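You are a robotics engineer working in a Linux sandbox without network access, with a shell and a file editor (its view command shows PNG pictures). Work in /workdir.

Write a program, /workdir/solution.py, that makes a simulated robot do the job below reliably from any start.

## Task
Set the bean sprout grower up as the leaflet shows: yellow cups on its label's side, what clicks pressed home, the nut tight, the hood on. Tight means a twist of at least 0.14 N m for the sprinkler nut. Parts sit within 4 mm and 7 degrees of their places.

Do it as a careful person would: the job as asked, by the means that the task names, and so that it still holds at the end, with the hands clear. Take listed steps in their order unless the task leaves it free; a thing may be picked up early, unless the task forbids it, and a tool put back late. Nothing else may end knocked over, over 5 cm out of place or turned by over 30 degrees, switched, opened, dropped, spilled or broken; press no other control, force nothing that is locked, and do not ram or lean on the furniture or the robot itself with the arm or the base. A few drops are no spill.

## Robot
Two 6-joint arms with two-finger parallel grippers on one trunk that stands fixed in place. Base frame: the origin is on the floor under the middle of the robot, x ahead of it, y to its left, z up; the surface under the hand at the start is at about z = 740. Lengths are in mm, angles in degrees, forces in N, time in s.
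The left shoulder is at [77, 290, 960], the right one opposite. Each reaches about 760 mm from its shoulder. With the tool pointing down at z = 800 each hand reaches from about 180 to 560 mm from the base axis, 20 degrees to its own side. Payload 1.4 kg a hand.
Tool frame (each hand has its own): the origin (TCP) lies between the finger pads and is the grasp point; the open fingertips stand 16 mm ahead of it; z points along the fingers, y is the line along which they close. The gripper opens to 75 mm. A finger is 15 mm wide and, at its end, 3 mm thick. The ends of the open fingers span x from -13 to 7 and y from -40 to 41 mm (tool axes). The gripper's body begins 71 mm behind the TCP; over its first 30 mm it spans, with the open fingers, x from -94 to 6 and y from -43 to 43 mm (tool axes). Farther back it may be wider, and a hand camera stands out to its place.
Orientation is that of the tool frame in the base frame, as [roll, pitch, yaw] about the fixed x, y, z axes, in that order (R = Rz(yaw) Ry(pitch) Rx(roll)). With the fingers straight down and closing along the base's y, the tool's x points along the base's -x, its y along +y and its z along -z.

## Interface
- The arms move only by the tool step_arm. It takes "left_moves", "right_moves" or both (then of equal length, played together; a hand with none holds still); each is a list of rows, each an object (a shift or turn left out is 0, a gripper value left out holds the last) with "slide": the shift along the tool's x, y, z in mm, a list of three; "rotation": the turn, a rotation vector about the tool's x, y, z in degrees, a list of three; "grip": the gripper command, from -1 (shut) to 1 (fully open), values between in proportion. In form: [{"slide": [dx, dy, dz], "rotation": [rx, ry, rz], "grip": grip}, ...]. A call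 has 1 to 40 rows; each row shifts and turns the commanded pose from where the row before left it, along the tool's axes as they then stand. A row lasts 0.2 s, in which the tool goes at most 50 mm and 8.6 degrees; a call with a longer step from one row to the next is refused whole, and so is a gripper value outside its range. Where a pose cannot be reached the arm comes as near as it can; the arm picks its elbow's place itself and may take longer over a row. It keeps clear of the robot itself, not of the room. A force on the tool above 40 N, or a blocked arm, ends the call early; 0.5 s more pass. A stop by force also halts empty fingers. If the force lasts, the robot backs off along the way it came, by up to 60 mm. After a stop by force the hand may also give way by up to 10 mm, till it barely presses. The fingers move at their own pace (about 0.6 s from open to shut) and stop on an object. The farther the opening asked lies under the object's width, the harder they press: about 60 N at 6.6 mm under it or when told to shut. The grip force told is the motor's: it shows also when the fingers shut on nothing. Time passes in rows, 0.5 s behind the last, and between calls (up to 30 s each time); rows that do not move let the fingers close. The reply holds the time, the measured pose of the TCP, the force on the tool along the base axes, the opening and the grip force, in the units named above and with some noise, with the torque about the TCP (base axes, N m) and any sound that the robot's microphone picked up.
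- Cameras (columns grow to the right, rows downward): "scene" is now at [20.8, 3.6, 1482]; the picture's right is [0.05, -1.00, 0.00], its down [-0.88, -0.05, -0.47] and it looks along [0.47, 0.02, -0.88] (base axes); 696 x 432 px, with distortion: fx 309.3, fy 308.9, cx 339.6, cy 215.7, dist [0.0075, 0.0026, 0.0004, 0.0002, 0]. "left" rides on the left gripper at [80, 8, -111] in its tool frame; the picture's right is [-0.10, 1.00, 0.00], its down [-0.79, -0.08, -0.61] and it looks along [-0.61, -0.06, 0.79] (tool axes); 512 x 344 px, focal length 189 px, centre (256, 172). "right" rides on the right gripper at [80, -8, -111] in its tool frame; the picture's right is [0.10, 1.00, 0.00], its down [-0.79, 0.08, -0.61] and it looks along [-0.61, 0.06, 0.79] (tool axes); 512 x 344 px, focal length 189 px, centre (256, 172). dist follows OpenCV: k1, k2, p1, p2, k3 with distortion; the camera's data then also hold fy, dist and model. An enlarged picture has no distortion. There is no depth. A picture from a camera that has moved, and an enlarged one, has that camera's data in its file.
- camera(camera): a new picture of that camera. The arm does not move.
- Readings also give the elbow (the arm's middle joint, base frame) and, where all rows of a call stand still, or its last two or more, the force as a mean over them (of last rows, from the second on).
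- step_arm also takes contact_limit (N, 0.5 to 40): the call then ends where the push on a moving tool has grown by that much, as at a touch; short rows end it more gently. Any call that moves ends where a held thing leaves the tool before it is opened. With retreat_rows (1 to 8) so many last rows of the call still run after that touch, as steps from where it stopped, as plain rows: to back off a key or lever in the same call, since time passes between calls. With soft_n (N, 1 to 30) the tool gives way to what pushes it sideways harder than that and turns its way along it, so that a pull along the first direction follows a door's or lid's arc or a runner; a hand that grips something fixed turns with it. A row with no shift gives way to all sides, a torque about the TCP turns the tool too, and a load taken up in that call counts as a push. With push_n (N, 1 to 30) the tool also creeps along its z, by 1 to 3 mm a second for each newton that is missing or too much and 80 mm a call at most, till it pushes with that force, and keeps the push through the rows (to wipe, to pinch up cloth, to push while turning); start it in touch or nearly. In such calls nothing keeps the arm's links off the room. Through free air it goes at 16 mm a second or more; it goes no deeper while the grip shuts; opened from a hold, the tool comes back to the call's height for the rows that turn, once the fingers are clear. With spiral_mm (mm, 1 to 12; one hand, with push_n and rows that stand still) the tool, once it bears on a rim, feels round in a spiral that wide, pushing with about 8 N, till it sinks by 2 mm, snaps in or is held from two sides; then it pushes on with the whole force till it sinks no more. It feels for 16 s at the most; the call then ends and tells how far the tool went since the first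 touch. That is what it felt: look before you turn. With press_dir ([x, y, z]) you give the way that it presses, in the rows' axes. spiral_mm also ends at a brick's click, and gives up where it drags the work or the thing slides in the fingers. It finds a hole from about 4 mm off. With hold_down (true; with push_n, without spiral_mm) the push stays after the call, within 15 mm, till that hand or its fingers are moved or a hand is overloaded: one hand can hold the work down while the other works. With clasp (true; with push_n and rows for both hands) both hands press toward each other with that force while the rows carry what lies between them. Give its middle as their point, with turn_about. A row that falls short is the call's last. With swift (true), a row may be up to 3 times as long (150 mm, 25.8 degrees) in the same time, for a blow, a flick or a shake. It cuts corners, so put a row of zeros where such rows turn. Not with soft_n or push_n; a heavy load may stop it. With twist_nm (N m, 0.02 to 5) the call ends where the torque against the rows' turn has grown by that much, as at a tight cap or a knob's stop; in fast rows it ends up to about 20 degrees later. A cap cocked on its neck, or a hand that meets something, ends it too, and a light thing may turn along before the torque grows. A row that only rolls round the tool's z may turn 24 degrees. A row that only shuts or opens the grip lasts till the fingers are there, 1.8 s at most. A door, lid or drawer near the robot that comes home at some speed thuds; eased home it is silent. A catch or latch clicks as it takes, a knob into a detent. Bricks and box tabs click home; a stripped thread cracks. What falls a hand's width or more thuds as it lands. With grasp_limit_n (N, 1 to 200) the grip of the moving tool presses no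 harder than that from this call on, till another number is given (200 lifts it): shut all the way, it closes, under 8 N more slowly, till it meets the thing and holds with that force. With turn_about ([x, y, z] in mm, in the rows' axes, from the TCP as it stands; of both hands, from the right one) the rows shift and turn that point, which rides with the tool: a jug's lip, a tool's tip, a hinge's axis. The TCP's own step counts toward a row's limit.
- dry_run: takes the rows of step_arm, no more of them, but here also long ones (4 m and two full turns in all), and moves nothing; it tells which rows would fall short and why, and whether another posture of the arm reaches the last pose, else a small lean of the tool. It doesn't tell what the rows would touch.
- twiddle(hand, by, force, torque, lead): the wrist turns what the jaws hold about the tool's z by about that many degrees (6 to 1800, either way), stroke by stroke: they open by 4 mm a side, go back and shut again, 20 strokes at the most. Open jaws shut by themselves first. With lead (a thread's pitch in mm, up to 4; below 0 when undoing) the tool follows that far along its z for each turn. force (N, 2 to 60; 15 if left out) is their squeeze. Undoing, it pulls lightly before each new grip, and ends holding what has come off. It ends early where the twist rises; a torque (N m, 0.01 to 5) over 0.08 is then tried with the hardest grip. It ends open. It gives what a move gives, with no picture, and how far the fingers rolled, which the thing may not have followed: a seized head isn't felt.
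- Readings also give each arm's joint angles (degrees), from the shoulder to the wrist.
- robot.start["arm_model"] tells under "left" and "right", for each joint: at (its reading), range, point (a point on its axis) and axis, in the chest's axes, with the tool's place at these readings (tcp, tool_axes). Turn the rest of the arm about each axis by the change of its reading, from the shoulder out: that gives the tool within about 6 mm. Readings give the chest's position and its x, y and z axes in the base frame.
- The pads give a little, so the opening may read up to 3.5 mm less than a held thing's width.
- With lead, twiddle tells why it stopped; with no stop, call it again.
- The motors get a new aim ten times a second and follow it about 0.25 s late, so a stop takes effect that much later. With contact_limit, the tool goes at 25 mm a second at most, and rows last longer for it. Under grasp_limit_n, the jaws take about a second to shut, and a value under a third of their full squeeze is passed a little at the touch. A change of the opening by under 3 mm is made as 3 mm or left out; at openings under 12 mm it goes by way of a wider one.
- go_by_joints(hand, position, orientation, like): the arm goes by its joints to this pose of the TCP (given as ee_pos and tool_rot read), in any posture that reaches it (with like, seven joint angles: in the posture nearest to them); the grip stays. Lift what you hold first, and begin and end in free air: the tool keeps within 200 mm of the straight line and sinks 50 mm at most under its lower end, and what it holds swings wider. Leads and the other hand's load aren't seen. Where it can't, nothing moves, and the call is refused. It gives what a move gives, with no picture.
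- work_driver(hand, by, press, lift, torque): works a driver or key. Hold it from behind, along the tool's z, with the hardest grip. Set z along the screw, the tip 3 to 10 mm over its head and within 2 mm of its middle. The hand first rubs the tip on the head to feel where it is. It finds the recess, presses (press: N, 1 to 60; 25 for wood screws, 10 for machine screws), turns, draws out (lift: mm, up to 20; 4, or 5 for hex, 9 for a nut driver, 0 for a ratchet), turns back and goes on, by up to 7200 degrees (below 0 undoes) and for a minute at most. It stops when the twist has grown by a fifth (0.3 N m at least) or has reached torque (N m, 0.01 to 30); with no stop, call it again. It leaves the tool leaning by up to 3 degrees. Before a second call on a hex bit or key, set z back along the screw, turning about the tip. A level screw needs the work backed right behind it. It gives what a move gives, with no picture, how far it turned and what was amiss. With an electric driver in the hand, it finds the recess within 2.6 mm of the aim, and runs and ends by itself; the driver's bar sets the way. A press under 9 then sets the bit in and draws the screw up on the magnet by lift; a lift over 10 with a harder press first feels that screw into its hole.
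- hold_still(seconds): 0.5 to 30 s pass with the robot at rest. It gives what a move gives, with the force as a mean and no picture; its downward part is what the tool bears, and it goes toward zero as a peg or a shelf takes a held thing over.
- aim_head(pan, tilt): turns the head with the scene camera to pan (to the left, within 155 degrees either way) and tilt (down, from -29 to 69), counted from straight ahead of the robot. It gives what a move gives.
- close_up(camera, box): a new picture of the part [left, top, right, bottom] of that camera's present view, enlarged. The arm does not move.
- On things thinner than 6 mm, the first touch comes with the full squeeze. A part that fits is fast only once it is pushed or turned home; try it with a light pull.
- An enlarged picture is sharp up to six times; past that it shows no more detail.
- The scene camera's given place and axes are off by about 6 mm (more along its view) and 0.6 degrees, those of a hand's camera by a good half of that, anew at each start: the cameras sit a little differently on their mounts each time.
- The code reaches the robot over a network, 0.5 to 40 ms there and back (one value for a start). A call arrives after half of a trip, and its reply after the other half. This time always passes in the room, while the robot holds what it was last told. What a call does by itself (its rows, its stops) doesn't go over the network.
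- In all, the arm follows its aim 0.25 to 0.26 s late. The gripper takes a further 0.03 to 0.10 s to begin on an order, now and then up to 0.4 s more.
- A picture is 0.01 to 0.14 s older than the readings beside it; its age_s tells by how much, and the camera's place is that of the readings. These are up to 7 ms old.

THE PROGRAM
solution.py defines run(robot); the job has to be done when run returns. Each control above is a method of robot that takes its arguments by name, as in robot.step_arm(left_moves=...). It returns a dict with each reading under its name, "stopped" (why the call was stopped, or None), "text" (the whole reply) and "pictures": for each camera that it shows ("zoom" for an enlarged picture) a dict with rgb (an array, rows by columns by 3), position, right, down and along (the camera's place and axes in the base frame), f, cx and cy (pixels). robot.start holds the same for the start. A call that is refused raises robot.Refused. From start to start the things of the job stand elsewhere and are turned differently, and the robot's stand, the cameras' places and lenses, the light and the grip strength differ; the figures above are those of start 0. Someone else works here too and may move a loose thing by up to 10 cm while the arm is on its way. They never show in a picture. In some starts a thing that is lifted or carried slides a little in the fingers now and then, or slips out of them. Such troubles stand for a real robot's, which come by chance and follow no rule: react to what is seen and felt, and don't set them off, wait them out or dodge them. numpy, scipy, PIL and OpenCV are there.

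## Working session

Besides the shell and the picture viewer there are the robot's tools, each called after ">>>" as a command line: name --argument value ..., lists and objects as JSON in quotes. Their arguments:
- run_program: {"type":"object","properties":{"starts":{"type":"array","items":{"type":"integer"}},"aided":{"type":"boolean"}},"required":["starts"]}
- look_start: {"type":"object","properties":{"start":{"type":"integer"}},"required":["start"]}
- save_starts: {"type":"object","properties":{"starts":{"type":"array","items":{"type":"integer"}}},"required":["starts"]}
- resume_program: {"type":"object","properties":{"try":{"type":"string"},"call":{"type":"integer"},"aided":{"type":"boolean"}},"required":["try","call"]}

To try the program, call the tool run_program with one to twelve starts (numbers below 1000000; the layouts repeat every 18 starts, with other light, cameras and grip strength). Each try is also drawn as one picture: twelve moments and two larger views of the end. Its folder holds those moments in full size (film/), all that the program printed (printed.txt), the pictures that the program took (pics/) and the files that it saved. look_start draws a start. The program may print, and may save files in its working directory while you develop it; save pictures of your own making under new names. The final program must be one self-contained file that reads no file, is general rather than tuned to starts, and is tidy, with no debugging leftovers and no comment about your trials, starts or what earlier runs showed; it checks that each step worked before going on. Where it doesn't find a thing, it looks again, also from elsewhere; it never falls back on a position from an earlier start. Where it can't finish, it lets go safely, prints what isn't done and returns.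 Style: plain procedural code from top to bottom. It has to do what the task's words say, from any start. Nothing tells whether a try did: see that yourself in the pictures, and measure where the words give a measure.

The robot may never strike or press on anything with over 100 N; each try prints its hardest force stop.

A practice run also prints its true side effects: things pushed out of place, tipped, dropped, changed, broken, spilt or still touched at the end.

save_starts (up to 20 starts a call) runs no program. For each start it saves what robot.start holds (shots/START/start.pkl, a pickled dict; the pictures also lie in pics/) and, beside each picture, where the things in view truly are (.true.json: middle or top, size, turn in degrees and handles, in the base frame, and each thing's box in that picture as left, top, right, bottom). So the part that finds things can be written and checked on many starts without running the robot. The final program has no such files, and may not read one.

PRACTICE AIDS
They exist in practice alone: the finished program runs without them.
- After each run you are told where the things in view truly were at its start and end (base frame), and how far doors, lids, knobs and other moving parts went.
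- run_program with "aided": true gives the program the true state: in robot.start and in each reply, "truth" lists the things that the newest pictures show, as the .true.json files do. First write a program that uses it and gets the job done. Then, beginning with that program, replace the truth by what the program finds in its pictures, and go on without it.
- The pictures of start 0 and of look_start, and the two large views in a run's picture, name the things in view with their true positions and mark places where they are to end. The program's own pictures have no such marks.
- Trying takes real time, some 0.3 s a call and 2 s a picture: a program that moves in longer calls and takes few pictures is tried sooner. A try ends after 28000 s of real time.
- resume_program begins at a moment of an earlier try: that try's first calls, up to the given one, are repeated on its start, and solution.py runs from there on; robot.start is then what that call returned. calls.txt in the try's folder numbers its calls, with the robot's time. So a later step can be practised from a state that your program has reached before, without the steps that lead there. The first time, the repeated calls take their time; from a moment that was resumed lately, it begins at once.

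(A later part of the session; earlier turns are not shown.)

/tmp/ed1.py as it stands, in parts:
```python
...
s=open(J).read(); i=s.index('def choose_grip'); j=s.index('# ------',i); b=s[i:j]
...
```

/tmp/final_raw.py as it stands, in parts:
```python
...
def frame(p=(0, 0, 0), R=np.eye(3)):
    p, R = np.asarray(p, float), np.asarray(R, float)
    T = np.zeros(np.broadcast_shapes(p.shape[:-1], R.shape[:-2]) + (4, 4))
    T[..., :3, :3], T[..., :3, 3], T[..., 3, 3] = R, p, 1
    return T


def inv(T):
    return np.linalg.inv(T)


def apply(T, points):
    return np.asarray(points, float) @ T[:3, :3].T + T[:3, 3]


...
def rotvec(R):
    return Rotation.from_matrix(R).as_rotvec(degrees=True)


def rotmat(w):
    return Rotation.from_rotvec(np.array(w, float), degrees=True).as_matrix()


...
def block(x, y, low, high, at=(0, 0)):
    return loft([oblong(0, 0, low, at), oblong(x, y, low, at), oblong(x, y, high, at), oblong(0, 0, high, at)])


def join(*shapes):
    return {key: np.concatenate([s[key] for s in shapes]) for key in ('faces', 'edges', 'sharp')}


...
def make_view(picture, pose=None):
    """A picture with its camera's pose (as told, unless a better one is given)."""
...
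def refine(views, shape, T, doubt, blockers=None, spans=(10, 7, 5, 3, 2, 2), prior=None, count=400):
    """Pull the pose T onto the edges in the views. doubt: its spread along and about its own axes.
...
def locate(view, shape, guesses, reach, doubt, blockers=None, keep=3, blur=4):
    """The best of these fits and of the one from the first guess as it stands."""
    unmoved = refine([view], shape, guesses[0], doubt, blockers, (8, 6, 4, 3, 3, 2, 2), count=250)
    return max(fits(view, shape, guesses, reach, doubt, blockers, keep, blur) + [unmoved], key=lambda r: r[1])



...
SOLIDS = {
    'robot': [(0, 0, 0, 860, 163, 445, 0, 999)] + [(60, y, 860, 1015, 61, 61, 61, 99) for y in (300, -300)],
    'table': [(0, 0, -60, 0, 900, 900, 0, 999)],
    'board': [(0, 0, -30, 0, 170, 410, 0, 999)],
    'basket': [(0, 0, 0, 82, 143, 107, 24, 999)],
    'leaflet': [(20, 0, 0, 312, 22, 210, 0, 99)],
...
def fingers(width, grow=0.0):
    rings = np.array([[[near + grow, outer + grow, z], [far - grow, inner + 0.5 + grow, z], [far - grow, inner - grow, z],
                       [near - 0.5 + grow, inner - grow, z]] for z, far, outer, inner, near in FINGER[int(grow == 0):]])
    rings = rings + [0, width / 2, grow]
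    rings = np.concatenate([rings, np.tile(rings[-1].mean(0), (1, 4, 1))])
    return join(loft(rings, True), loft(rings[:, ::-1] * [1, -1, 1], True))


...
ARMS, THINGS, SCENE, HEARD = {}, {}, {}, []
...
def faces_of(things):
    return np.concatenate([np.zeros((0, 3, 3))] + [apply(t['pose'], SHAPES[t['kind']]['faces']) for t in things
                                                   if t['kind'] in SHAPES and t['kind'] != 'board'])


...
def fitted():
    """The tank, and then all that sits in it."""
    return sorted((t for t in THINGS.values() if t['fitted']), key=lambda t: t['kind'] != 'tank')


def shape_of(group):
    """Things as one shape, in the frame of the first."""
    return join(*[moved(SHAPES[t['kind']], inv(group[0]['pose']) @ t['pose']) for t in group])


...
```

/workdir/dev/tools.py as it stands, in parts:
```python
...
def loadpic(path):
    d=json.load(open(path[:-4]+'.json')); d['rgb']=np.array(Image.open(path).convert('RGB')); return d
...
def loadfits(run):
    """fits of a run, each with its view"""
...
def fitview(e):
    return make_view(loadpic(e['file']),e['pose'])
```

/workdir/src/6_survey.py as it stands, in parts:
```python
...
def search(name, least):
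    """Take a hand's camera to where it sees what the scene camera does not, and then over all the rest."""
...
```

```bash
cd /workdir && cat src/4_arm.py; cat dev/p8.py | head -50; cat dev/h7.py | head -40; cat dev/hooks.py | head -70
```

```text
# ---------------------------------------------------------------- moving the soft arms

ARMS, THINGS, SCENE, HEARD = {}, {}, {}, []
STIFFNESS = np.array([80, 80, 80, 10, 10, 10.0])     # N m per radian
MOST_SAG = np.array([0.3, 1.2, 1.2, 1.2, 0.6, 0.5])     # degrees
UP = np.array([0, 0, 1.0])
PADS = np.array([0, 0, 9.0])                            # the middle of the finger pads in the tool's frame


class Trouble(Exception):
    """A step did not go as it should."""


def told_pose(reply, hand):
    return frame(reply[hand + '_ee_pos'], Rotation.from_euler('xyz', reply[hand + '_tool_rot'], degrees=True).as_matrix())


def new_arm(robot, hand):
    """q: joints as read; aim: as ordered; sag and band: middle and half width of the lag that friction leaves;
    bias: what the readings of the joints and the arm's place are off by, and spread its covariance;
    astray: the robot may be aiming elsewhere than ordered."""
    T, view = told_pose(robot.start, hand), make_view(robot.start['pictures'][hand])
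    q, mount = inverse(hand, T)[0], inv(T) @ view['pose']
    return dict(robot=robot, hand=hand, q=q, aim=q, width=robot.start[hand + '_width'], held=None, grip=None,
                ready=False, astray=True, shut=False, tried=[],
                sag=np.array([0, -0.2, -0.1, 0, 0, 0]), band=np.array([0.2, 1.3, 0.62, 0.75, 0.55, 0.6]),
                bias=np.zeros(9), spread=np.diag(np.square([1.2, 1.2, 1.2, 2.2, 2.2, 3.5, 6, 6, 4])),
                told_mount=mount, mount=mount, mount_score=0.5, lens=view)


def tool(arm, q=None):
    """Where the tool truly is, at the present or other joint readings."""
    return shifted(forward(arm['hand'], (arm['q'] if q is None else q) + arm['bias'][:6]), arm['bias'][6:])


def joints(arm, T):
    """The joint readings that bring the tool to these poses or next to them, and the room that is left
    (degrees to a joint's limit; 2 mm of stretch count as one)."""
    q, stretch = inverse(arm['hand'], shifted(T, -arm['bias'][6:]))
    q = q - arm['bias'][:6]
    room = np.minimum(np.minimum(q - JOINT_LOW, JOINT_HIGH - q).min(-1), stretch / 2 - 4)
    return np.clip(q + np.maximum(24 - q[..., 2:3], 0) * [0, -0.5, 1, -0.5, 0, 0], JOINT_LOW, JOINT_HIGH), room


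def rates(arm, point, q=None):
    """How a point that rides with the tool moves (mm) and the tool turns (degrees), per degree of each joint."""
    J = jacobian(arm['hand'], (arm['q'] if q is None else q) + arm['bias'][:6], point - arm['bias'][6:])
    return np.vstack([np.radians(J[:3]), J[3:]])


def wind_up(arm, q, point, force):
    """How far the joints' aim has to lead them to put an upward force on a point that rides with the tool."""
    return np.degrees(np.degrees(rates(arm, point, q)[2]) * force / 1000 / STIFFNESS)


def lag(arm, q, push=0):
    """The middle of the joints' lag behind their aim, while the hand bears its load and pushes down."""
    weight = 0 if arm['held'] is None else PARTS[arm['held']['kind']]['weight']
    return arm['sag'] + wind_up(arm, q, apply(tool(arm, q), PADS), weight - push)


def listen(reply):
    HEARD.extend(re.findall('pop|snap|click', str(reply.get('heard'))))
    return reply


def order(arm, control, **arguments):
    """Call one of the robot's controls, and keep its readings."""
    try:
        reply = getattr(arm['robot'], control)(**arguments)
    except arm['robot'].Refused as refusal:
        arm['astray'] = True
        raise Trouble('%s was refused: %s' % (control, refusal))
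    for each in ARMS.values():
        each['q'] = inverse(each['hand'], told_pose(reply, each['hand']))[0]
        each['width'] = reply[each['hand'] + '_width']
        each['astray'] |= control == 'go_by_joints' or bool(reply['stopped'])       # these reset both arms' aims
    listen(reply)
    log_reply(arm, control, reply)  #D
    return reply


def relax(arm):
    """Set the arm's aim to where it is. Close to its own body the robot refuses that, and the arm stays astray."""
    arm['aim'] = arm['q'] + lag(arm, arm['q'])
    T = forward(arm['hand'], arm['aim'])
    try:
        order(arm, 'go_by_joints', hand=arm['hand'], position=T[:3, 3].tolist(),
              orientation=Rotation.from_matrix(T[:3, :3]).as_euler('xyz', degrees=True).tolist())
        arm['astray'] = False
    except Trouble as trouble:
        print('The %s arm stays astray: %s' % (arm['hand'], trouble))


def send(arm, aims, width=None, pressing=False, **how):
    """Order the joints through these aims, and the fingers to a width.

    When pressing, a stop is no trouble, and its reason is given."""
    rows, pose = [], forward(arm['hand'], arm['aim'])
    for aim in aims:
        step = inv(pose) @ forward(arm['hand'], aim)
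        elbow_pace = np.clip((min(aim[2], arm['aim'][2]) - 15) / 6.5, 1.5, 12)      # a stretched arm swings when hurried
        count = 1 + int(max(np.linalg.norm(step[:3, 3]) / 44, np.linalg.norm(rotvec(step[:3, :3])) / 7.6,
                            abs(aim[2] - arm['aim'][2]) / elbow_pace))
        for T in forward(arm['hand'], np.linspace(arm['aim'], aim, count + 1)[1:]):
            step, pose = (inv(pose) @ T).round(9), T
            rows.append(dict(slide=step[:3, 3].tolist(), rotation=rotvec(step[:3, :3]).tolist()))
        arm['aim'] = aim
    if width is not None:
        rows[0]['grip'], arm['shut'] = float(np.clip(width / 37.5 - 1, -1, 1)), width == 0
    # the robot's guard cuts short, without a word, an order that comes too near its body
    arm['astray'] |= gaps(forward(arm['hand'], aims), hand_balls(arm['hand'], arm['width']), named('robot')).min() < 4
    for k in range(0, len(rows), 40):
        reply = order(arm, 'step_arm', **{arm['hand'] + '_moves': rows[k:k + 40]}, **how)
        if reply['stopped']:
            relax(arm)
            if pressing:
                return reply['stopped']
            raise Trouble('the %s arm was stopped: %s' % (arm['hand'], reply['stopped']))
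    if not pressing and (np.abs(arm['q'] - arm['aim']) > [5, 5, 5, 9, 9, 9]).any():
        relax(arm)
        raise Trouble('the %s arm fell short' % arm['hand'])
    return ''


def clicked():
    """Whether the last sound was that of a part going home."""
    return HEARD[-1:] in (['snap'], ['click'])


def popped():
    """Whether the last sound was that of a part coming out."""
    return HEARD[-1:] == ['pop']


def listen_anew():
    if clicked():
        HEARD.clear()


def learn_lag(arm, way):
    """Learn from where the joints have come to rest, after turning this way, how far they trail their aim."""
    miss = np.clip(arm['aim'] - arm['q'] - lag(arm, arm['q']) - way * arm['band'], -1.5, 1.5)
    miss *= np.abs(way) * (not arm['astray'])
    log_lag(arm, way)  #D
    arm['sag'] = np.clip(arm['sag'] + miss * np.where(np.abs(miss) > 0.35, 0.7, 0.35), -MOST_SAG, MOST_SAG)
    arm['band'] = np.maximum(arm['band'] + 0.1 * np.clip(miss, -0.3, 0.3) * way, 0.1)


def glide(arm, path, rest=2, free=True, push=0, **how):
    """Take the joints along a path, each ordered ahead by its lag. free: nothing is touched at the end."""
    q, ahead, aims, gone = arm['q'], arm['aim'] - arm['q'], [], np.zeros(6)
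    for goal in path:
        way = np.sign(goal - q) * (np.abs(goal - q) > 0.02)
        ahead = np.where(way != 0, lag(arm, goal, push) + way * arm['band'], ahead)
        gone = np.where(way * gone < 0, 0, gone) + goal - q
        aims.append(goal + ahead)
        q = goal
    stop = send(arm, aims + aims[-1:] * rest, **how)
    if free:
        learn_lag(arm, np.sign(gone) * (np.abs(gone) > 0.6))
    return stop


def straight(arm, T, stride=12, **how):
    """Move the tool along a straight line, stride mm a row."""
    here = tool(arm)
    step = inv(here) @ T
    count = 1 + int(max(np.linalg.norm(step[:3, 3]) / stride, np.linalg.norm(rotvec(step[:3, :3])) / 5))
    path, room = joints(arm, between(here, T, np.arange(1, count + 1) / count))
    if room.min() < -10:
        raise Trouble('out of the %s arm\'s reach' % arm['hand'])
    glide(arm, path, **how)


def settle(arm, T, tolerance=1.5):
    """Move the tool to a pose, and again where the pads come to rest too far off it."""
    for _ in range(4):
        straight(arm, T, 6)
        miss = apply(inv(T) @ tool(arm), PADS) - PADS
        note('miss', miss)  #D
        if np.abs(miss).max() < tolerance:
            return


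def nudge(arm, step):
    """Turn some joints by a little while the others rest; a very small turn gets a run-up, to slide and not stick."""
    way, before, middle = np.sign(step), arm['q'], arm['q'] + lag(arm, arm['q'])
    small = way * (np.abs(step) < 0.45)
    run_up = [middle - small * (arm['band'] + 0.5)] * 2 if small.any() else []
    send(arm, run_up + [middle + step + way * arm['band']] * 4)
    learn_lag(arm, np.where(way != 0, way, np.sign(arm['q'] - before) * (np.abs(arm['q'] - before) > 0.3)))


def press(arm, force):
    """Push straight down through the pads; a force of 0 takes the push off and leaves the load to what it stands on."""
    wind = wind_up(arm, arm['q'], apply(tool(arm), PADS), -force)
    aim = arm['q'] + arm['sag'] + wind + np.clip(4 * wind, -arm['band'], arm['band'])
    send(arm, list(np.linspace(arm['aim'], aim, 4)[1:]) + [aim], pressing=True)


def feel_in(arm):
    """Feel round in a spiral until the held part sinks, and push it on."""
    down = -tool(arm)[2, :3]
    order(arm, 'step_arm', **{arm['hand'] + '_moves': [{}] * 5}, push_n=12, spiral_mm=4, press_dir=down.tolist())
    relax(arm)


def set_fingers(arm, width, squeeze=200):
    send(arm, [arm['aim']], width, grasp_limit_n=squeeze)


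# ---------------------------------------------------------------- finding a way

def in_the_way(arm, *leave_out):
    return [t for t in THINGS.values() if t['kind'] != 'robot' and not any(t is other for other in (arm['held'], *leave_out))]


def clearance(arm, poses, balls, things):
    """For each pose the gaps to the things and, last, to the robot's body as its guard reckons it from the readings."""
    as_read = forward(arm['hand'], joints(arm, poses)[0])
    return np.c_[gaps(poses, balls, things), gaps(as_read, balls, named('robot')) - 6]


def load_balls(arm):
    balls = hand_balls(arm['hand'], arm['width'])
    if arm['held'] is None:
        return balls
    load = part_balls(arm['held']['kind'])
    return np.vstack([balls, np.c_[apply(inv(arm['grip']), load[:, :3]), load[:, 3]]])


def backed_off(arm, T):
    """Joint angles for the pose itself, for poses above it, nearer the shoulder or back along the fingers,
    and with the shoulder raised."""
    inward = np.r_[unit(shoulder(arm['hand'])[:2] - T[:2, 3]), 0]
    shifts = [up * UP + back * inward for up in (0, 35, 70, 110, 150, 200) for back in (0, 50, 120, -50)]
    q, room = joints(arm, shifted(T, np.array(shifts + [-back * T[:3, 2] for back in (50, 100)])))
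    return np.vstack([q[:1], q[1:][room[1:] > 2], q[0] - np.outer([6, 11, 17], np.eye(6)[1])])


def spaced(arm, corners, stride):
    """Joint angles along the corners, the tool at most stride mm and a few degrees from one to the next."""
    poses, path = tool(arm, np.array(corners)), []
    for a, b, A, B in zip(corners, corners[1:], poses, poses[1:]):
        count = max(np.linalg.norm(B[:3, 3] - A[:3, 3]) / stride, np.linalg.norm(rotvec(A[:3, :3].T @ B[:3, :3])) / 7,
                    np.abs(b - a).max() / 9)
        path += list(np.linspace(a, b, int(np.ceil(count)) + 1)[1:])
    return np.array([corners[0]] + path)


def travel(arm, T, width=None, margin=22):
    """Take the tool to a pose by the shortest of some ways that keep clear of everything."""
    goal, room = joints(arm, T)
    if room < -10:
        raise Trouble('out of the %s arm\'s reach' % arm['hand'])
    if arm['astray']:
        relax(arm)
    balls, things = load_balls(arm), in_the_way(arm)
    if width is not None:
        balls = np.vstack([balls, hand_balls(arm['hand'], width)])
    ends = np.array([tool(arm), T])
    end_gaps = clearance(arm, ends, balls, things)

    def shortfall(a, b):
        poses = tool(arm, spaced(arm, [a, b], 16))
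        away = np.linalg.norm(poses[:, None, :3, 3] - ends[:, :3, 3], axis=2)
        wanted = np.minimum((end_gaps + 0.3 * away[..., None] - 2).min(1), margin)
        return max(0, (wanted - clearance(arm, poses, balls, things)).max())

    outs, ins = backed_off(arm, ends[0]), backed_off(arm, T)
    out_points, in_points = tool(arm, outs)[:, :3, 3], tool(arm, ins)[:, :3, 3]
    length = (np.linalg.norm(out_points - ends[0, :3, 3], axis=1)[:, None] + np.linalg.norm(in_points - T[:3, 3], axis=1)
              + np.linalg.norm(out_points[:, None] - in_points, axis=2))
    lack = np.maximum.outer([shortfall(arm['q'], q) for q in outs], [shortfall(q, goal) for q in ins])
    best, best_cost = None, np.inf
    for k in np.argsort(length + 60 * lack, axis=None):
        i, j = np.unravel_index(k, length.shape)
        if length[i, j] + 60 * lack[i, j] >= best_cost:
            break
        lack[i, j] = max(lack[i, j], shortfall(outs[i], ins[j]))
        if length[i, j] + 60 * lack[i, j] < best_cost:
            best, best_cost = (i, j), length[i, j] + 60 * lack[i, j]
    note('travel', arm['hand'], T[:3, 3], 'len %.0f lack %.1f' % (length[best], lack[best]))  #D
    if lack[best] > margin - 6:
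        raise Trouble('no free way for the %s arm' % arm['hand'])
    path = spaced(arm, [arm['q'], outs[best[0]], ins[best[1]], goal], 40 if arm['held'] is None else 28)
    arm['sag'] = arm['sag'] / 2
    glide(arm, [*path[1:-1], *(goal + share * (path[-2:][0] - goal) for share in (0.4, 0.12, 0))], width=width, free=False)
    if arm['astray']:
        relax(arm)


def park(arm):
    T = tool_pose([230, 480 * SIDE[arm['hand']], 1020], 0, 0)
    if np.linalg.norm(tool(arm)[:3, 3] - T[:3, 3]) > 40:
        travel(arm, T)


def park_others(arm):
    for other in ARMS.values():
        if other is not arm:
            park(other)
exec(open('/workdir/dev/env.py').read())
for f in ('4_arm','5_look','6_survey','7_job'): exec(open('/workdir/src/%s.py'%f).read())
if os.environ.get('X'): exec(open(os.environ['X']).read())
import re,collections
OUT=[]
def show(tag,view,items,blockers,score,*more): OUT.append((score,*more))
KINDS=os.environ.get('K','hood').split()
runs=sorted(glob.glob('runs/05[02]_start*'))[int(sys.argv[1])::int(sys.argv[2])]
for run in runs:
    E=loadfits(run); step=None
    for l in open(run+'/trace.txt'):
        m=re.search(r'===== (.*)',l)
        if m: step=m.group(1)
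        m=re.search(r' v(\d+) placed (\S+) \[([^\]]*)\] \[([^\]]*)\]',l)
        if not m or step.split()[-1] not in KINDS: continue
        kind=step.split()[-1]; e=E[int(m.group(1))]; view=fitview(e); THINGS.clear()
        for k,(kd,pose,ft) in e['things'].items(): THINGS[k]=dict(name=k,kind=kd,pose=pose,fitted=ft,solids=SOLIDS[kd])
        seat=e['T']@inv(frame(np.array(m.group(3).split(),float),rotmat(np.array(m.group(4).split(),float))))
        bl=[faces_of([t for t in THINGS.values() if t['fitted'] and (kind!='hood' or 1)])]
        for a in e['arms'].values():
            if np.linalg.norm(a['tool'][:3,3]-seat[:3,3])<250: bl.append(apply(a['tool'], join(fingers(a['width'], 0.8), block(50, 52, -101, -58, (-42, 0)))['faces']))
        OUT.clear(); T=seated(view,kind,seat,np.concatenate(bl)); o=OUT[-1]
        print(run[5:],kind,'old %s [%s]'%(m.group(2),' '.join('%.1f'%float(x) for x in m.group(3).split())),'new %.2f'%o[0],o[1].round(1),o[2].round(1),'OK' if T is not None else 'REJECT',flush=True)
exec(open('/workdir/dev/env.py').read())
for f in ('4_arm','5_look','6_survey','7_job'): exec(open('/workdir/src/%s.py'%f).read())
def show(tag,view,items,blockers,score,*more): print('      ',tag,'%.2f'%score,*more)
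E=loadfits('runs/050_start108')
for n in (289,299,301,305,309,311,313):
    e=E[n]; view=fitview(e); THINGS.clear()
    for k,(kind,pose,ft) in e['things'].items(): THINGS[k]=dict(name=k,kind=kind,pose=pose,fitted=ft,solids=SOLIDS[kind])
    a=[a for a in e['arms'].values() if a['held']][0]
    tool=lambda arm:a['tool']; grower_view=lambda b:view; scene_view=lambda *x:view
    arm=dict(held=THINGS['hood'],grip=inv(THINGS['hood']['pose'])@a['tool'],width=a['width'])
    print(n)
    try: see_hood(arm)
    except Trouble as t: print(t)

# ================================================================ development hooks
import pickle, time
np.set_printoptions(precision=2, suppress=True, linewidth=200)
DEV = dict(n=0, calls=0, t=0, fits=[])
def note(*a):
    with open('trace.txt', 'a') as f: print('[%d %.0fs]' % (DEV['calls'], DEV['t']), *a, file=f)
def begin_log(robot):
    for name in ('step_arm', 'go_by_joints', 'close_up', 'camera', 'aim_head', 'hold_still', 'twiddle'):
        def wrap(f):
            def g(**k):
                DEV['calls'] += 1
                r = f(**k)
                if 'truth' in r: DEV['truth'] = r['truth']
                return r
            return g
        setattr(robot, name, wrap(getattr(robot, name)))
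def log_reply(arm, control, reply):
    DEV['t'] = reply['t']; DEV['reply'] = reply
    if reply['t'] > LIMIT: raise TimeUp()
    extra = [l for l in reply['text'].split('\n') if l.split(':')[0] not in reply and 'joints allow' not in l and l.strip()]
    if np.abs(arm['q'] - arm['aim']).max() > 8 and control == 'step_arm':
        note('LAG', arm['q'], arm['aim'], [l for l in reply['text'].split('\n') if not l.startswith(('left', 'right', 'chest', 'head'))], reply[arm['hand'] + '_wrist_force'])
    known = ('t', 'stopped', 'text', 'pictures', 'truth', 'chest position', 'chest axes', 'head pan, tilt')
    extra += ['%s=%s' % kv for kv in reply.items() if kv[0] not in known and not kv[0].startswith(('left', 'right'))]
    extra = [e for e in extra if not e.startswith(('stops so far', 'stopped in'))]
    if reply['stopped'] or extra: note('REPLY', control, reply['stopped'], extra)
def where(arm, seat, tag):
    D = inv(seat) @ tool(arm) @ inv(arm['grip']); r = DEV['reply']; h = arm['hand']
    note(tag, D[:3, 3], rotvec(D[:3, :3]), 'F', r[h + '_wrist_force'], 'w', arm['width'])
def show(tag, view, items, blockers, score, *more):
    DEV['n'] += 1
    im = np.ascontiguousarray((255 * (view['rgb'] / 255.) ** 0.7).astype(np.uint8)[..., ::-1])
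    for shape, T in items:
        p, _ = edge_points(view, shape, T, blockers, 250)
        for u in pixels(view, apply(inv(view['pose']) @ T, p)):
            cv2.circle(im, tuple(np.round(u * 16).astype(int).tolist()), 8, (255, 255, 0), -1, cv2.LINE_AA, 4)
    cv2.imwrite('v%03d_%s.jpg' % (DEV['n'], tag), im)
    note('v%03d' % DEV['n'], tag, '%.2f' % score, *more)
    with open('fits.pkl', 'ab') as f:
        pickle.dump(dict(n=DEV['n'], tag=tag, call=DEV['calls'], pose=view['pose'], T=items[0][1], score=score,
                         things={k: (t['kind'], t['pose'], t['fitted']) for k, t in THINGS.items()},
                         arms={h: dict(tool=tool(a), width=a['width'], q=a['q'], held=a['held'] and a['held']['name']) for h, a in ARMS.items()},
                         f=view['f'], centre=view['centre']), f)
def checkpoint(name, done):
    state = dict(calls=DEV['calls'], things=THINGS, done=done, heard=HEARD, scene={k: v if k != 'lens' else dict({a: v[a] for a in ('f', 'size', 'centre', 'pose', 'grey')}, tone=v['tone'].clip(0, 255).astype(np.uint8)) for k, v in SCENE.items() if k != 'robot'},
                 arms={h: {k: (v if k != 'lens' else {a: v[a] for a in ('f', 'size', 'centre')}) for k, v in a.items() if k != 'robot'} for h, a in ARMS.items()})
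    pickle.dump(state, open('state_%04d_%s.pkl' % (DEV['calls'], name.replace(' ', '_')), 'wb'))
    note('checkpoint', name)
STATE = None
def resume(robot, done):
    if STATE is None: return False
    import base64
    s = pickle.loads(base64.b64decode(STATE)); THINGS.update(s['things']); SCENE.update(s['scene']); SCENE['robot'] = robot; done.update(s['done']); SCENE['lens']['tone'] = np.float32(SCENE['lens']['tone']); DEV['calls'] = s['calls']
    for h, a in s['arms'].items(): ARMS[h] = dict(dict(shut=False), **a, robot=robot)
    if 'robot' not in THINGS: THINGS['robot'] = dict(name='robot', kind='robot', pose=frame(), fitted=False)
    for t in THINGS.values(): t['solids'] = SOLIDS.get(t['kind'], t.get('solids'))
    return True
def truth_nut(thread, gap, skew):
    d = {t['name'][-5:]: t['yaw'] for t in DEV.get('truth', []) if any(k in t['name'] for k in ('nut', 'cross', 'tank', 'riser'))}
    note('thread %.2f gap %.2f skew %.1f' % (thread, gap, skew), d, 'rel', (d.get('r nut', 0) - d.get(' pipe', 0) + 180) % 360 - 180)

NAMES = {'cup deck': 'deck', 'soybean cup': 'yellow cup', 'mung bean cup': 'green cup', 'bean weight': 'weight', 'sprinkler cross': 'cross','smoked hood': 'hood', 'drain cap': 'cap', 'water pump': 'pump', 'riser pipe': 'riser', 'sprinkler nut': 'nut'}
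def report(robot):
    note('stock', 'missing', missing(), '; '.join('%s %s %.0f' % (k, centre(t).round().astype(int).tolist(), tilt(t['pose'])) for k, t in THINGS.items() if t['name'] in KIT))
_new_arm = new_arm
def new_arm(robot, hand):
    return _new_arm(robot, hand) if STATE is None else None

def log_lag(arm, way):
```

```bash
cd /workdir && cat dev/felt.py; K="cap pump deck riser cup weight cross" python3 dev/felt.py runs/05[02]_start* | cut -c1-230 | tail -60
```

```text
import re,glob,sys,collections,numpy as np
st=collections.defaultdict(lambda: collections.Counter())
for f in sorted(sum([glob.glob('runs/%s_start*/trace.txt'%r) for r in sys.argv[1:]],[])):
    step=None; seq=[]
    def flush():
        if not seq: return
        k=step.split()[-1]; st[k]['n']+=1
        nl=sum(s.startswith('lowered') for s in seq); nf=sum(s.startswith('felt') for s in seq)
        st[k]['retry']+=nl>1; st[k]['felt']+=nf>0
        if (nf or nl>1) and k in KINDS: print(f[5:18],step[:14],' '.join(seq)[:230])
    KINDS=__import__('os').environ.get('K','').split()
    for l in open(f):
        m=re.search(r'===== (.*)',l)
        if m: flush(); step=m.group(1); seq=[]
        m=re.search(r'\] (lowered|pushed|felt|down|eased) \[([^\]]*)\]',l)
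        if m and m.group(1)!='down': seq.append('%s(%s)'%(m.group(1) if m.group(1) in('lowered','felt') else m.group(1)[0],' '.join('%.0f'%float(x) for x in m.group(2).split())))
    flush()
for k,c in st.items(): print(k,dict(c))
```

```bash
cd /workdir && cat dev/pl.py; cat dev/env.py; python3 dev/pl.py runs/05[02]_start* | cut -c1-220 | tail -40
```

```text
import re,glob,sys,collections,numpy as np
np.set_printoptions(precision=2,suppress=True,linewidth=200)
D=collections.defaultdict(list)
for f in sorted(sum([glob.glob('runs/%s_start*/trace.txt'%r) for r in sys.argv[1:]],[])):
    for l in open(f):
        m=re.search(r'===== (.*)',l)
        if m: step=m.group(1).split()[-1]
        m=re.search(r' v(\d+) (placed|base) (\S+) \[([^\]]*)\] \[([^\]]*)\]',l)
        if m:
            p=np.array(m.group(4).split(),float); w=np.array(m.group(5).split(),float)
            if m.group(2)=='base' and '123' in f: continue
            D[m.group(2),step].append((float(m.group(3)),np.hypot(*p[:2]),p[2],np.hypot(*w[:2])))
for k,v in sorted(D.items()):
    v=np.array(v); print(k,len(v),'score',np.sort(v[:,0])[:4],'%.2f'%np.median(v[:,0]),'lat',np.sort(v[:,1])[-3:],'z %.1f %.1f'%(v[:,2].min(),v[:,2].max()),'tilt',np.sort(v[:,3])[-2:])
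import sys
for f in ('src/1_kin.py','src/2_vis.py','src/3_parts.py','dev/tools.py'):
    s=open('/workdir/'+f).read()
    if f.endswith('2_vis.py'): s=s.replace("    return points[keep], unit(step[keep])","    view['dbg']=index[keep],share[keep]\n    return points[keep], unit(step[keep])")
    exec(s)
```

```bash
cd /workdir && K="cap pump deck riser cup weight cross" python3 dev/felt.py 050 052 | cut -c1-200 | tail -60; python3 dev/pl.py 050 052 | cut -c1-200
```

```text
050_start107/ cross lowered(1 0 23) p(1 1 24) felt(5 10 26) lowered(0 1 21) e(1 -0 -4)
050_start108/ riser lowered(-0 -1 42) p(0 -1 43) felt(5 -0 0) e(5 -1 -1)
050_start108/ cross lowered(-1 0 24) p(-0 1 25) felt(0 -0 -0) e(0 -0 -1)
050_start94/t riser lowered(-1 -1 43) p(-0 -1 43) felt(2 -0 1) e(1 -0 -0)
050_start94/t cross lowered(-0 0 24) p(-0 -0 24) felt(-2 -3 -0) e(-2 -3 -0)
050_start96/t drain cap lowered(0 1 9) p(3 1 12) felt(18 10 3) felt(18 14 2) e(15 15 3) lowered(-1 1 3) e(-2 2 1)
050_start96/t pump lowered(-1 -1 6) p(-0 -1 4) felt(3 -2 2) felt(22 -9 8) e(3 -5 5) lowered(0 -0 6) p(-0 -1 6) felt(2 -1 4) lowered(0 1 2) e(1 2 1)
050_start96/t deck lowered(1 -0 11) p(1 0 10) felt(0 -6 1) e(0 -6 1)
050_start96/t far right cup lowered(0 0 14) p(1 2 10) felt(9 -4 1) e(8 -6 2)
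050_start97/t drain cap lowered(1 0 9) p(1 1 10) felt(-3 7 10) lowered(-0 0 7) p(-1 -1 4) e(-2 -1 0)
050_start97/t riser lowered(-0 -0 43) p(1 -1 44) felt(5 -4 1) e(4 -4 0)
050_start97/t cross lowered(0 0 24) p(0 -1 25) felt(3 4 25) lowered(1 1 24) p(2 -0 25) felt(6 2 26) lowered(0 1 24) p(1 1 25) felt(6 5 26) lowered(0 -0 24) p(1 1 27) felt(7 5 26) lowered(-1 3 24) p(-1
050_start98/t riser lowered(-1 0 42) p(-1 0 43) felt(4 -1 1) e(3 -0 -1)
050_start98/t far left cup lowered(1 1 10) p(2 1 10) felt(-8 -3 0) e(-8 -2 0)
050_start98/t far right cup lowered(-1 0 11) p(-3 1 10) felt(19 -3 3) e(20 -4 4)
050_start98/t cross lowered(-0 -1 23) p(-1 -2 24) felt(4 -4 22) lowered(0 -1 24) p(2 -2 27) felt(6 -6 26) lowered(-1 3 24) p(-0 3 25) felt(1 2 24) lowered(0 -1 24) p(0 -1 24) felt(2 -2 24) lowered(0 3
052_start113/ riser lowered(-0 0 42) p(-0 0 43) felt(4 -3 0) e(3 -3 -1)
052_start113/ far left weigh lowered(-1 0 13) p(-1 -1 14) felt(4 -5 -1) e(4 -5 -1)
052_start117/ pump lowered(-1 -2 4) p(0 -2 4) felt(1 -3 3) lowered(-0 -0 3) p(-2 -2 1) e(-1 -2 -0)
052_start117/ riser lowered(-1 -0 41) p(-0 -0 42) felt(3 -5 -2) e(3 -4 -2)
052_start117/ cross lowered(1 1 22) p(1 1 23) felt(-2 1 -4) e(-2 2 -4)
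052_start119/ riser lowered(-3 1 43) p(-3 1 44) felt(5 -2 0) e(5 -2 0)
052_start119/ near left weig lowered(-1 0 10) p(-1 0 10) felt(6 -5 -2) e(6 -5 -2)
052_start119/ cross lowered(-1 0 24) p(-1 1 25) felt(6 9 26) lowered(1 -0 19) e(2 -1 -2)
052_start123/ riser lowered(-0 0 41) p(-0 1 42) felt(6 1 -1) e(5 1 -3)
052_start123/ far left weigh lowered(-0 -0 13) p(2 -2 17) felt(18 -20 6) felt(31 -36 -10) e(31 -35 -11)
052_start123/ far left weigh lowered(1 4 25) p(4 6 25) felt(7 19 10) felt(6 17 8) e(7 17 8) lowered(-1 -0 9) felt(12 39 -10) e(13 39 -10)
052_start123/ far left weigh lowered(4 5 23) p(5 5 24) felt(21 17 24) lowered(7 7 24) p(8 8 26) felt(29 18 28) lowered(4 4 24) p(5 4 26) felt(29 18 27) lowered(5 5 20) p(6 5 22) felt(22 16 23) lowered
052_start123/ far left weigh lowered(-0 2 22) p(0 2 23) felt(4 7 1) e(-1 -11 -13)
052_start123/ far left weigh lowered(3 -1 23) p(4 -1 24) felt(30 -0 27) lowered(5 -2 23) p(3 -0 25) felt(33 2 26)
052_start123/ far left weigh lowered(6 3 23) p(6 3 25) felt(32 10 27) lowered(5 4 25) p(6 4 27) felt(39 16 29) lowered(5 1 19) p(5 2 21) felt(30 6 22) lowered(7 6 23) p(7 6 25) felt(29 12 25)
052_start123/ far left weigh lowered(1 -2 23) p(-1 -0 24) felt(3 -6 22) lowered(-1 -3 20) p(-2 -5 21) felt(4 -11 19)
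052_start123/ far left weigh lowered(-1 1 21) p(-0 2 23) felt(0 16 24) lowered(-1 3 23) p(-2 3 25) felt(1 17 26) lowered(1 2 24) p(-0 3 26) felt(3 15 27) lowered(-2 4 24) p(-1 4 26) felt(1 17 27) lowe
052_start123/ far left weigh lowered(3 1 22) p(3 4 23) felt(27 9 26) lowered(4 -0 22) p(5 -0 24) felt(29 -4 26) lowered(6 -0 21) p(7 1 23) felt(45 7 4) e(46 8 4)
052_start127/ cross lowered(-0 0 24) p(-1 0 25) felt(-3 -1 -0) e(-3 -1 -0)
052_start128/ riser lowered(-3 -1 42) p(-2 -1 43) felt(2 1 -0) e(1 1 -1)
052_start131/ drain cap lowered(-1 -1 7) p(-0 -0 8) felt(3 1 8) lowered(-1 -0 1) e(-1 1 0)
052_start131/ riser lowered(-1 -0 43) p(-1 -1 43) felt(3 -2 -0) e(2 -2 -1)
052_start131/ cross lowered(-1 0 23) p(-1 1 24) felt(2 3 25) lowered(1 -0 24) p(1 -0 25) felt(2 0 1) e(3 -0 1)
052_start135/ deck lowered(-1 -1 9) p(-0 -1 10) felt(1 -18 2) e(1 -18 2)
052_start137/ riser lowered(-0 0 41) p(-0 1 43) felt(2 -2 -1) e(3 -2 -1)
052_start137/ cross lowered(-1 0 24) p(-0 -0 24) felt(4 2 -0) e(4 0 -0)
052_start141/ riser lowered(0 -0 44) p(-2 -0 43) felt(5 0 0) felt(7 1 -0) e(6 1 -1)
052_start141/ far left cup lowered(0 -1 10) p(-0 -3 9) felt(11 2 1) e(12 1 2)
052_start141/ cross lowered(-0 0 23) p(-0 0 23) felt(2 4 24) lowered(-0 0 24) p(-0 0 25) felt(4 2 26) lowered(-0 2 24) p(-0 2 25) felt(3 7 27) lowered(0 -1 17) e(1 -0 -1)
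052_start145/ drain cap lowered(0 0 10) p(-0 1 11) felt(-3 4 10) lowered(-0 -2 3) e(-1 -2 2)
052_start145/ deck lowered(1 -2 12) p(1 -4 12) felt(10 -11 13) lowered(0 -0 9) p(1 0 10) felt(3 -4 6) felt(11 -9 11) e(11 -9 12) lowered(-3 -0 8) p(-4 -1 8) felt(3 -2 1) e(2 -2 1)
052_start145/ cross lowered(-1 0 25) p(-1 0 26) felt(2 -2 0) e(2 -1 -2)
052_start146/ riser lowered(-0 -1 43) p(-0 -0 44) felt(4 -2 2) e(3 -3 1)
052_start146/ far left weigh lowered(4 6 16) p(3 6 17) felt(0 5 16) lowered(10 14 15) p(10 14 16) felt(8 11 16) lowered(0 2 5) e(0 0 1)
052_start146/ cross lowered(-1 -1 23) p(-1 -1 24) felt(0 -3 -1) e(0 -2 -1)
cap {'n': 24, 'retry': 5, 'felt': 5}
pump {'n': 24, 'retry': 2, 'felt': 2}
deck {'n': 25, 'retry': 2, 'felt': 3}
riser {'n': 24, 'retry': 0, 'felt': 18}
cup {'n': 96, 'retry': 0, 'felt': 4}
weight {'n': 102, 'retry': 8, 'felt': 12}
cross {'n': 24, 'retry': 8, 'felt': 17}
nut {'n': 24, 'retry': 12, 'felt': 0}
hood {'n': 17, 'retry': 7, 'felt': 1}
('base', 'cap') 37 score [0.57 0.59 0.6  0.62] 0.68 lat [0.29 0.49 0.69] z -0.2 0.2 tilt [0.2  0.25]
('base', 'cross') 60 score [0.5  0.57 0.6  0.61] 0.77 lat [1.71 1.94 2.35] z -1.2 2.5 tilt [0.94 1.08]
('base', 'cup') 206 score [0.36 0.42 0.47 0.48] 0.65 lat [1.76 2.09 2.58] z -0.8 1.9 tilt [0.93 0.93]
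('base', 'deck') 63 score [0.49 0.55 0.57 0.6 ] 0.71 lat [0.29 0.32 0.91] z -0.3 0.2 tilt [0.25 0.34]
('base', 'nut') 56 score [0.18 0.2  0.21 0.23] 0.71 lat [0.82 0.83 1.52] z -1.3 1.9 tilt [0.5  0.61]
('base', 'pump') 38 score [0.53 0.59 0.61 0.61] 0.67 lat [0.44 0.45 0.53] z -0.4 0.2 tilt [0.27 0.27]
('base', 'riser') 35 score [0.69 0.7  0.71 0.71] 0.76 lat [0.76 0.82 1.62] z -0.4 1.2 tilt [0.33 0.54]
('base', 'weight') 217 score [0.24 0.25 0.34 0.37] 0.78 lat [4.02 4.03 4.04] z -3.1 2.0 tilt [1.67 1.68]
('placed', 'cap') 24 score [0.77 0.8  0.8  0.81] 0.91 lat [1.02 1.07 1.11] z 0.0 1.6 tilt [0.49 0.49]
('placed', 'cross') 23 score [0.63 0.71 0.73 0.74] 0.77 lat [2.63 2.64 3.03] z -1.6 1.4 tilt [1.06 1.13]
('placed', 'cup') 97 score [0.23 0.7  0.71 0.71] 0.82 lat [3.47 3.48 4.  ] z -2.0 1.3 tilt [1.03 1.24]
('placed', 'deck') 27 score [0.33 0.65 0.69 0.7 ] 0.75 lat [3.15 4.97 5.58] z 1.1 3.0 tilt [3.01 3.4 ]
('placed', 'hood') 22 score [0.45 0.65 0.68 0.7 ] 0.72 lat [1.71 1.86 5.44] z -4.8 1.2 tilt [0.64 0.95]
('placed', 'nut') 24 score [0.78 0.79 0.79 0.81] 0.83 lat [2.28 2.44 3.66] z -1.8 2.0 tilt [0.99 1.  ]
('placed', 'pump') 24 score [0.66 0.67 0.71 0.71] 0.77 lat [0.84 1.05 1.12] z -0.6 0.9 tilt [0.97 1.  ]
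('placed', 'riser') 24 score [0.69 0.71 0.73 0.73] 0.77 lat [1.08 1.16 1.52] z -0.0 1.6 tilt [0.58 0.7 ]
('placed', 'weight') 93 score [0.41 0.57 0.6  0.61] 0.74 lat [3.64 3.89 3.9 ] z -1.4 3.3 tilt [1.95 1.95]
```

```bash
cd /workdir && grep -n "def loadfits" -A22 dev/tools.py; for f in runs/05[02]_start*/trace.txt; do awk -v f=$(echo $f | cut -c6-17) '/=====/{step=$0; sub(/.*===== /,"",step)} / base /{ if ($5<0.55 && f !~ /123/) print f, step, $3, $5, $6,$7,$8,$9,$10,$11,$12,$13}' $f; done | cut -c1-130
```

```text
93:def loadfits(run):
94-    """fits of a run, each with its view"""
95-    F=[];f=open(run+'/fits.pkl','rb')
96-    while True:
97-        try: F.append(pickle.load(f))
98-        except EOFError: break
99-    calls=[int(l.split()[0]) for l in open(run+'/calls.txt') if l.split() and l.split()[-1]=='close_up']
100-    files=sorted(glob.glob(run+'/pics/*_zoom.png'),key=lambda f:int(os.path.basename(f).split('_')[0]))
101-    m=dict(zip(calls[::-1],files[::-1]))
102-    for e in F:
103-        c=max(k for k in m if k<=e['call']); e['file']=m[c]
104-    return {e['n']:e for e in F}
105-def fitview(e):
106-    return make_view(loadpic(e['file']),e['pose'])
050_start100 far left cup v095 0.54 [0.11 0.29 0.17] [ 0.32 0.26 -0.01] [0.14
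050_start100 near left cup v118 0.51 [-0.43 0.15 0.02] [ 0.01 0.14 -0.31] [0.19
050_start100 near left weight v170 0.45 [ 0.27 -0.16 -1.04] [0.35 0.35 0.01] [0.13
050_start107 near right cup v135 0.42 [ 0.05 -0.1 0.14] [-0.11 -0.17 0.04] [0.58
050_start111 far right cup v111 0.53 [-0.51 0.97 0.44] [0.33 0.14 0.8 ] [0.11
050_start111 far left weight v156 0.25 [-2.02 -1.76 -0.22] [-0.05 -0.15 -0. ] [0.24
050_start94/ deck v061 0.49 [-0. 0.11 -0.34] [0.05 0.13 0.01] [0.24 0.18
050_start94/ far right cup v106 0.52 [-0.11 0.16 0.41] [ 0.05 -0.14 0.09] [0.12
050_start94/ near right cup v129 0.47 [ 0.06 0.48 -0.28] [-0.36 0.07 -0.13] [0.38
050_start94/ near right cup v132 0.48 [ 0.09 -0.92 1.51] [-0.19 -0.18 -0.88] [0.23
050_start94/ near right cup v135 0.36 [-0.61 0.5 1.86] [-0.19 -0.1 0.59] [0.36 0.68
050_start96/ near right cup v144 0.53 [ 0.31 0.34 -0.17] [0.03 0.02 0.26] [0.37
050_start96/ nut v234 0.18 [ 1.2 -0.93 1.95] [-0.17 -0.21 0.69] [0.58
050_start96/ nut v237 0.20 [ 0.02 0.26 -1.32] [ 0.1 0.25 -0.49]
050_start96/ nut v240 0.21 [-0.51 0.65 0.02] [0.23 0.02 0.23] [0.46 0.25
050_start96/ nut v243 0.23 [-0.07 0.02 0.07] [-0.47 -0.04 0.52] [0.33 0.24
050_start97/ far left weight v156 0.37 [ 2.66 -0.4 2.02] [-0.35 0.12 0.01] [0.28
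050_start97/ far right weight v166 0.54 [0.98 0.93 1.17] [-0.28 0.23 0. ] [0.14
050_start98/ far right weight v180 0.24 [-0.18 2.92 0.72] [ 0.12 0.08 -0.03] [0.23
052_start113 far left weight v138 0.40 [ 2.45 -0.92 1.21] [-0.4 0.11 0.04] 
052_start113 far left weight v142 0.45 [ 0.28 -0.57 0.68] [-0.04 -0.13 -0.01] 
052_start113 far left weight v146 0.39 [-0.29 -0.21 0. ] [-0.22 0.32 -0.06] 
052_start113 far right weight v156 0.52 [ 0.22 0.76 -0.7 ] [0.45 0.3 0.05]
052_start119 near left weight v169 0.34 [-0.17 -2.04 1.64] [ 0.11 0.05 -0.03] 
052_start127 near right cup v135 0.53 [ 0.02 -0.23 -0.14] [-0. 0.44 -0.14] 
052_start127 cross v205 0.50 [-0.11 -0.71 -0.5 ] [-0.06 0.04 0.21] 
052_start128 pump v054 0.53 [-0.14 0.14 -0.08] [ 0.01 0.11 -0.01] 
052_start141 near right weight v189 0.54 [ 0.48 -0.27 -0.26] [-0.03 -0.1 -0.01] 
052_start146 near right cup v138 0.49 [0.33 0.25 0.35] [-0.57 0.74 0.21]  
```

```bash
cd /workdir && cat > dev/b8.py <<'E'
exec(open('/workdir/dev/env.py').read())
for f in ('4_arm','5_look','6_survey','7_job'): exec(open('/workdir/src/%s.py'%f).read())
import re,time
np.set_printoptions(precision=1,suppress=True,linewidth=200)
def new(wide,near,shape,pose,blockers,kind):
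    best=None
    for doubt, count in ((1, 0), (2.5, 24)):
        spread = doubt * np.array([1, 1, 0.5, 0.3, 0.3, 0.5 + 4 * (kind == 'cross') * (doubt > 1)])
        draws = np.random.default_rng(0).normal(size=(count, 6)) * spread
        guesses = [pose] + [pose @ frame(d[:3], rotmat(d[3:])) for d in draws]
        T = locate(wide, shape, guesses, 3 * doubt, spread, blockers, 1 + count // 4, 3)[0]
        T, score, _ = refine([wide, near], shape, T, spread, blockers, (4, 3, 3, 2, 2))
        d=inv(pose)@T; print('   %.2f'%score,d[:3,3],rotvec(d[:3,:3]),end='')
        if score>0.6: break
    print()
for run in sorted(glob.glob('runs/05[02]_start*')):
    if '123' in run: continue
    E=None
    for l in open(run+'/trace.txt'):
        m=re.search(r'===== (.*)',l)
        if m: step=m.group(1)
        m=re.search(r' v(\d+) base (\S+) \[([^\]]*)\] \[([^\]]*)\]',l)
        if not m or float(m.group(2))>0.55: continue
        E=E or loadfits(run); n=int(m.group(1)); e=E[n]; ne=E[n-1]
        k=n-1
        while E[k]['tag']=='load': k-=1
        wide=make_view(loadpic(E[k]['file']),e['pose']); near=fitview(ne)
        pose=e['T']@inv(frame(np.array(m.group(3).split(),float),rotmat(np.array(m.group(4).split(),float))))
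        THINGS.clear()
        for kk,(kd,p,ft) in e['things'].items(): THINGS[kk]=dict(name=kk,kind=kd,pose=p,fitted=ft,solids=SOLIDS[kd])
        want={'cup':'deck','weight':'cup','nut':'cross','cross':'deck','riser':'deck'}.get(step.split()[-1],'tank')
        base=min((t for t in THINGS.values() if t['kind']==want),key=lambda t:np.linalg.norm(t['pose'][:3,3]-pose[:3,3]))
        group=[base]+[t for t in fitted() if (base['kind'],t['kind'])==('deck','riser')]
        a=[a for a in e['arms'].values() if a['held']][0]
        bl=np.concatenate([apply(a['tool'], join(fingers(a['width'], 0.8), block(50, 52, -101, -58, (-42, 0)))['faces']),faces_of([t for t in THINGS.values() if not any(t is g for g in group) and np.linalg.norm(t['pose'][:3,3]-a['tool'][:3,3])<300])])
        print(run[5:],step[:16],n,m.group(2),end='')
        new(wide,near,shape_of(group),base['pose'],bl,base['kind'])
E
time python3 dev/b8.py 2>&1 | cut -c1-170
```

```text
050_start100 far left cup 95 0.54   0.54 [0.1 0.3 0.2] [ 0.3  0.3 -0. ]   0.61 [0.6 2.6 1. ] [0.7 0.2 0.1]
050_start100 near left cup 118 0.51   0.51 [-0.4  0.2  0. ] [ 0.   0.1 -0.3]   0.64 [-1.5  1.2  1.3] [ 0.4  0.4 -0.4]
050_start100 near left weight 170 0.45   0.45 [ 0.3 -0.2 -1. ] [0.3 0.4 0. ]   0.48 [ 0.4 -0.3 -1.6] [ 0.5  0.6 -0.5]
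050_start107 near right cup 135 0.42   0.42 [ 0.  -0.1  0.1] [-0.1 -0.2  0. ]   0.50 [0.5 0.6 1.1] [ 1.  -0.6 -0.5]
050_start108 far right cup 102 0.55   0.55 [-0.1 -0.2  0.4] [ 0.  -0.  -0.2]   0.55 [-0.2 -0.2  0.5] [ 0.1 -0.  -0.1]
050_start108 near right cup 131 0.55   0.55 [ 0.1 -0.1 -0.2] [0.1 0.2 0.1]   0.61 [ 0.4 -0.5  2. ] [ 0.8 -1.1 -0.3]
050_start111 far right cup 111 0.53   0.53 [-0.5  1.   0.4] [0.3 0.1 0.8]   0.61 [-0.5  1.4  1.4] [0.7 0.2 0.8]
050_start111 near right cup 143 0.55   0.55 [-0.1  0.2 -0. ] [0.  0.1 0.3]   0.66 [ 1.1  1.2 -1.9] [ 0.5  0.3 -0. ]
050_start111 far left weight 156 0.25   0.25 [-2.  -1.8 -0.2] [-0.  -0.2 -0. ]   0.79 [ 0.1 -4.1 -0.8] [0.4 0.1 1.6]
050_start94 deck 61 0.49   0.49 [-0.   0.1 -0.3] [0.  0.1 0. ]   0.54 [ 0.5 -0.4  1.3] [-1.1 -0.7 -0.4]
050_start94 far right cup 106 0.52   0.52 [-0.1  0.2  0.4] [ 0.1 -0.1  0.1]   0.60 [0.2 0.2 0.7] [ 0.2  0.3 -0.1]
050_start94 near right cup 129 0.47   0.47 [ 0.1  0.5 -0.3] [-0.4  0.1 -0.1]   0.54 [-0.  -0.2  1.5] [-0.5 -1.1 -0.2]
050_start94 near right cup 132 0.48   0.48 [ 0.1 -0.9  1.5] [-0.2 -0.2 -0.9]   0.59 [-0.1 -1.3  1.5] [-0.1  0.1  0.1]
050_start94 near right cup 135 0.36   0.36 [-0.6  0.5  1.9] [-0.2 -0.1  0.6]   0.60 [1.2 0.8 1.3] [-0.2  0.4  0.9]
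050_start96 deck 74 0.55   0.55 [0.3 0.  0.2] [-0.1 -0.  -0.1]   0.55 [ 0.3 -0.   0.2] [-0.2 -0.  -0.1]
050_start96 near right cup 144 0.53   0.53 [ 0.3  0.3 -0.2] [0.  0.  0.3]   0.59 [ 1.1  0.9 -1.7] [0.3 0.7 0.2]
050_start96 nut 234 0.18   0.18 [ 1.2 -0.9  1.9] [-0.2 -0.2  0.7]   0.69 [0.  0.3 1.7] [0.3 1.6 6.2]
050_start96 nut 237 0.20   0.20 [ 0.   0.3 -1.3] [ 0.1  0.2 -0.5]   0.67 [-2.2 -0.3  2.4] [-0.2  0.4 10.3]
050_start96 nut 240 0.21   0.21 [-0.5  0.7  0. ] [0.2 0.  0.2]   0.75 [ 0.3  1.2 -0.4] [ 0.7 -0.1  9.9]
050_start96 nut 243 0.23   0.23 [-0.1  0.   0.1] [-0.5 -0.   0.5]   0.64 [-0.8 -0.   0.8] [ 1.3 -0.9 10.1]
050_start97 far left weight 156 0.37   0.37 [ 2.7 -0.4  2. ] [-0.3  0.1  0. ]   0.79 [ 5.  -1.2 -1.4] [0.5 0.7 2. ]
050_start97 far right weight 166 0.54   0.54 [1.  0.9 1.2] [-0.3  0.2  0. ]   0.58 [1.  1.  0.2] [-0.4  1.1  1. ]
050_start98 far right weight 180 0.24   0.24 [-0.2  2.9  0.7] [ 0.1  0.1 -0. ]   0.76 [ 2.4  5.1 -0.1] [-0.5  0.1  2.3]
052_start113 far left weight 138 0.40   0.40 [ 2.5 -0.9  1.2] [-0.4  0.1  0. ]   0.73 [ 5.  -1.4 -1.1] [ 0.1 -0.1  1.5]
052_start113 far left weight 142 0.45   0.45 [ 0.3 -0.6  0.7] [-0.  -0.1 -0. ]   0.74 [ 4.7 -2.  -0.7] [ 0.2 -0.8  2.5]
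052_start113 far left weight 146 0.39   0.39 [-0.3 -0.2  0. ] [-0.2  0.3 -0.1]   0.77 [ 3.5 -1.4 -1.4] [-0.6 -1.2 -0.1]
052_start113 far right weight 156 0.52   0.52 [ 0.2  0.8 -0.7] [0.4 0.3 0.1]   0.53 [ 0.3  0.9 -1. ] [0.5 0.5 0.3]
052_start117 near right cup 130 0.55   0.55 [0.2 0.3 0.2] [-0.2 -0.4 -0.1]   0.59 [0.5 0.3 0.4] [-0.1 -0.9 -0.2]
052_start119 near left weight 169 0.34   0.34 [-0.2 -2.   1.6] [ 0.1  0.1 -0. ]   0.74 [ 5.1 -3.7 -4. ] [ 0.5 -0.5  0.9]
052_start127 near right cup 135 0.53   0.53 [ 0.  -0.2 -0.1] [-0.   0.4 -0.1]   0.61 [ 0.8  1.3 -1.1] [ 0.4 -0.1 -0.1]
052_start127 cross 205 0.50   0.50 [-0.1 -0.7 -0.5] [-0.1  0.   0.2]   0.49 [-0.1 -0.8 -0.7] [-0.2 -0.   0.2]
052_start128 pump 54 0.53   0.53 [-0.1  0.1 -0.1] [ 0.   0.1 -0. ]   0.55 [-0.   0.3 -0.2] [0.4 0.1 0.1]
052_start128 far right cup 103 0.55   0.55 [-0.   0.8  1. ] [0.1 0.2 0. ]   0.55 [-0.2  1.   1.3] [0.2 0.2 0. ]
052_start137 near right cup 133 0.55   0.55 [-0.4  0.1  0.1] [-0.2  0.3  0.2]   0.54 [-0.4 -0.3  0.3] [-0.5  0.4 -0.3]
052_start141 near right weigh 189 0.54   0.54 [ 0.5 -0.3 -0.3] [-0.  -0.1 -0. ]   0.54 [ 0.5 -0.3 -0.3] [-0.  -0.1 -0.1]
052_start146 near right cup 138 0.49   0.49 [0.3 0.3 0.3] [-0.6  0.7  0.2]   0.55 [ 0.3 -0.   0.5] [-1.2  0.9  0.6]
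real	0m48.649s
user	1m29.910s
sys	0m0.809s
```

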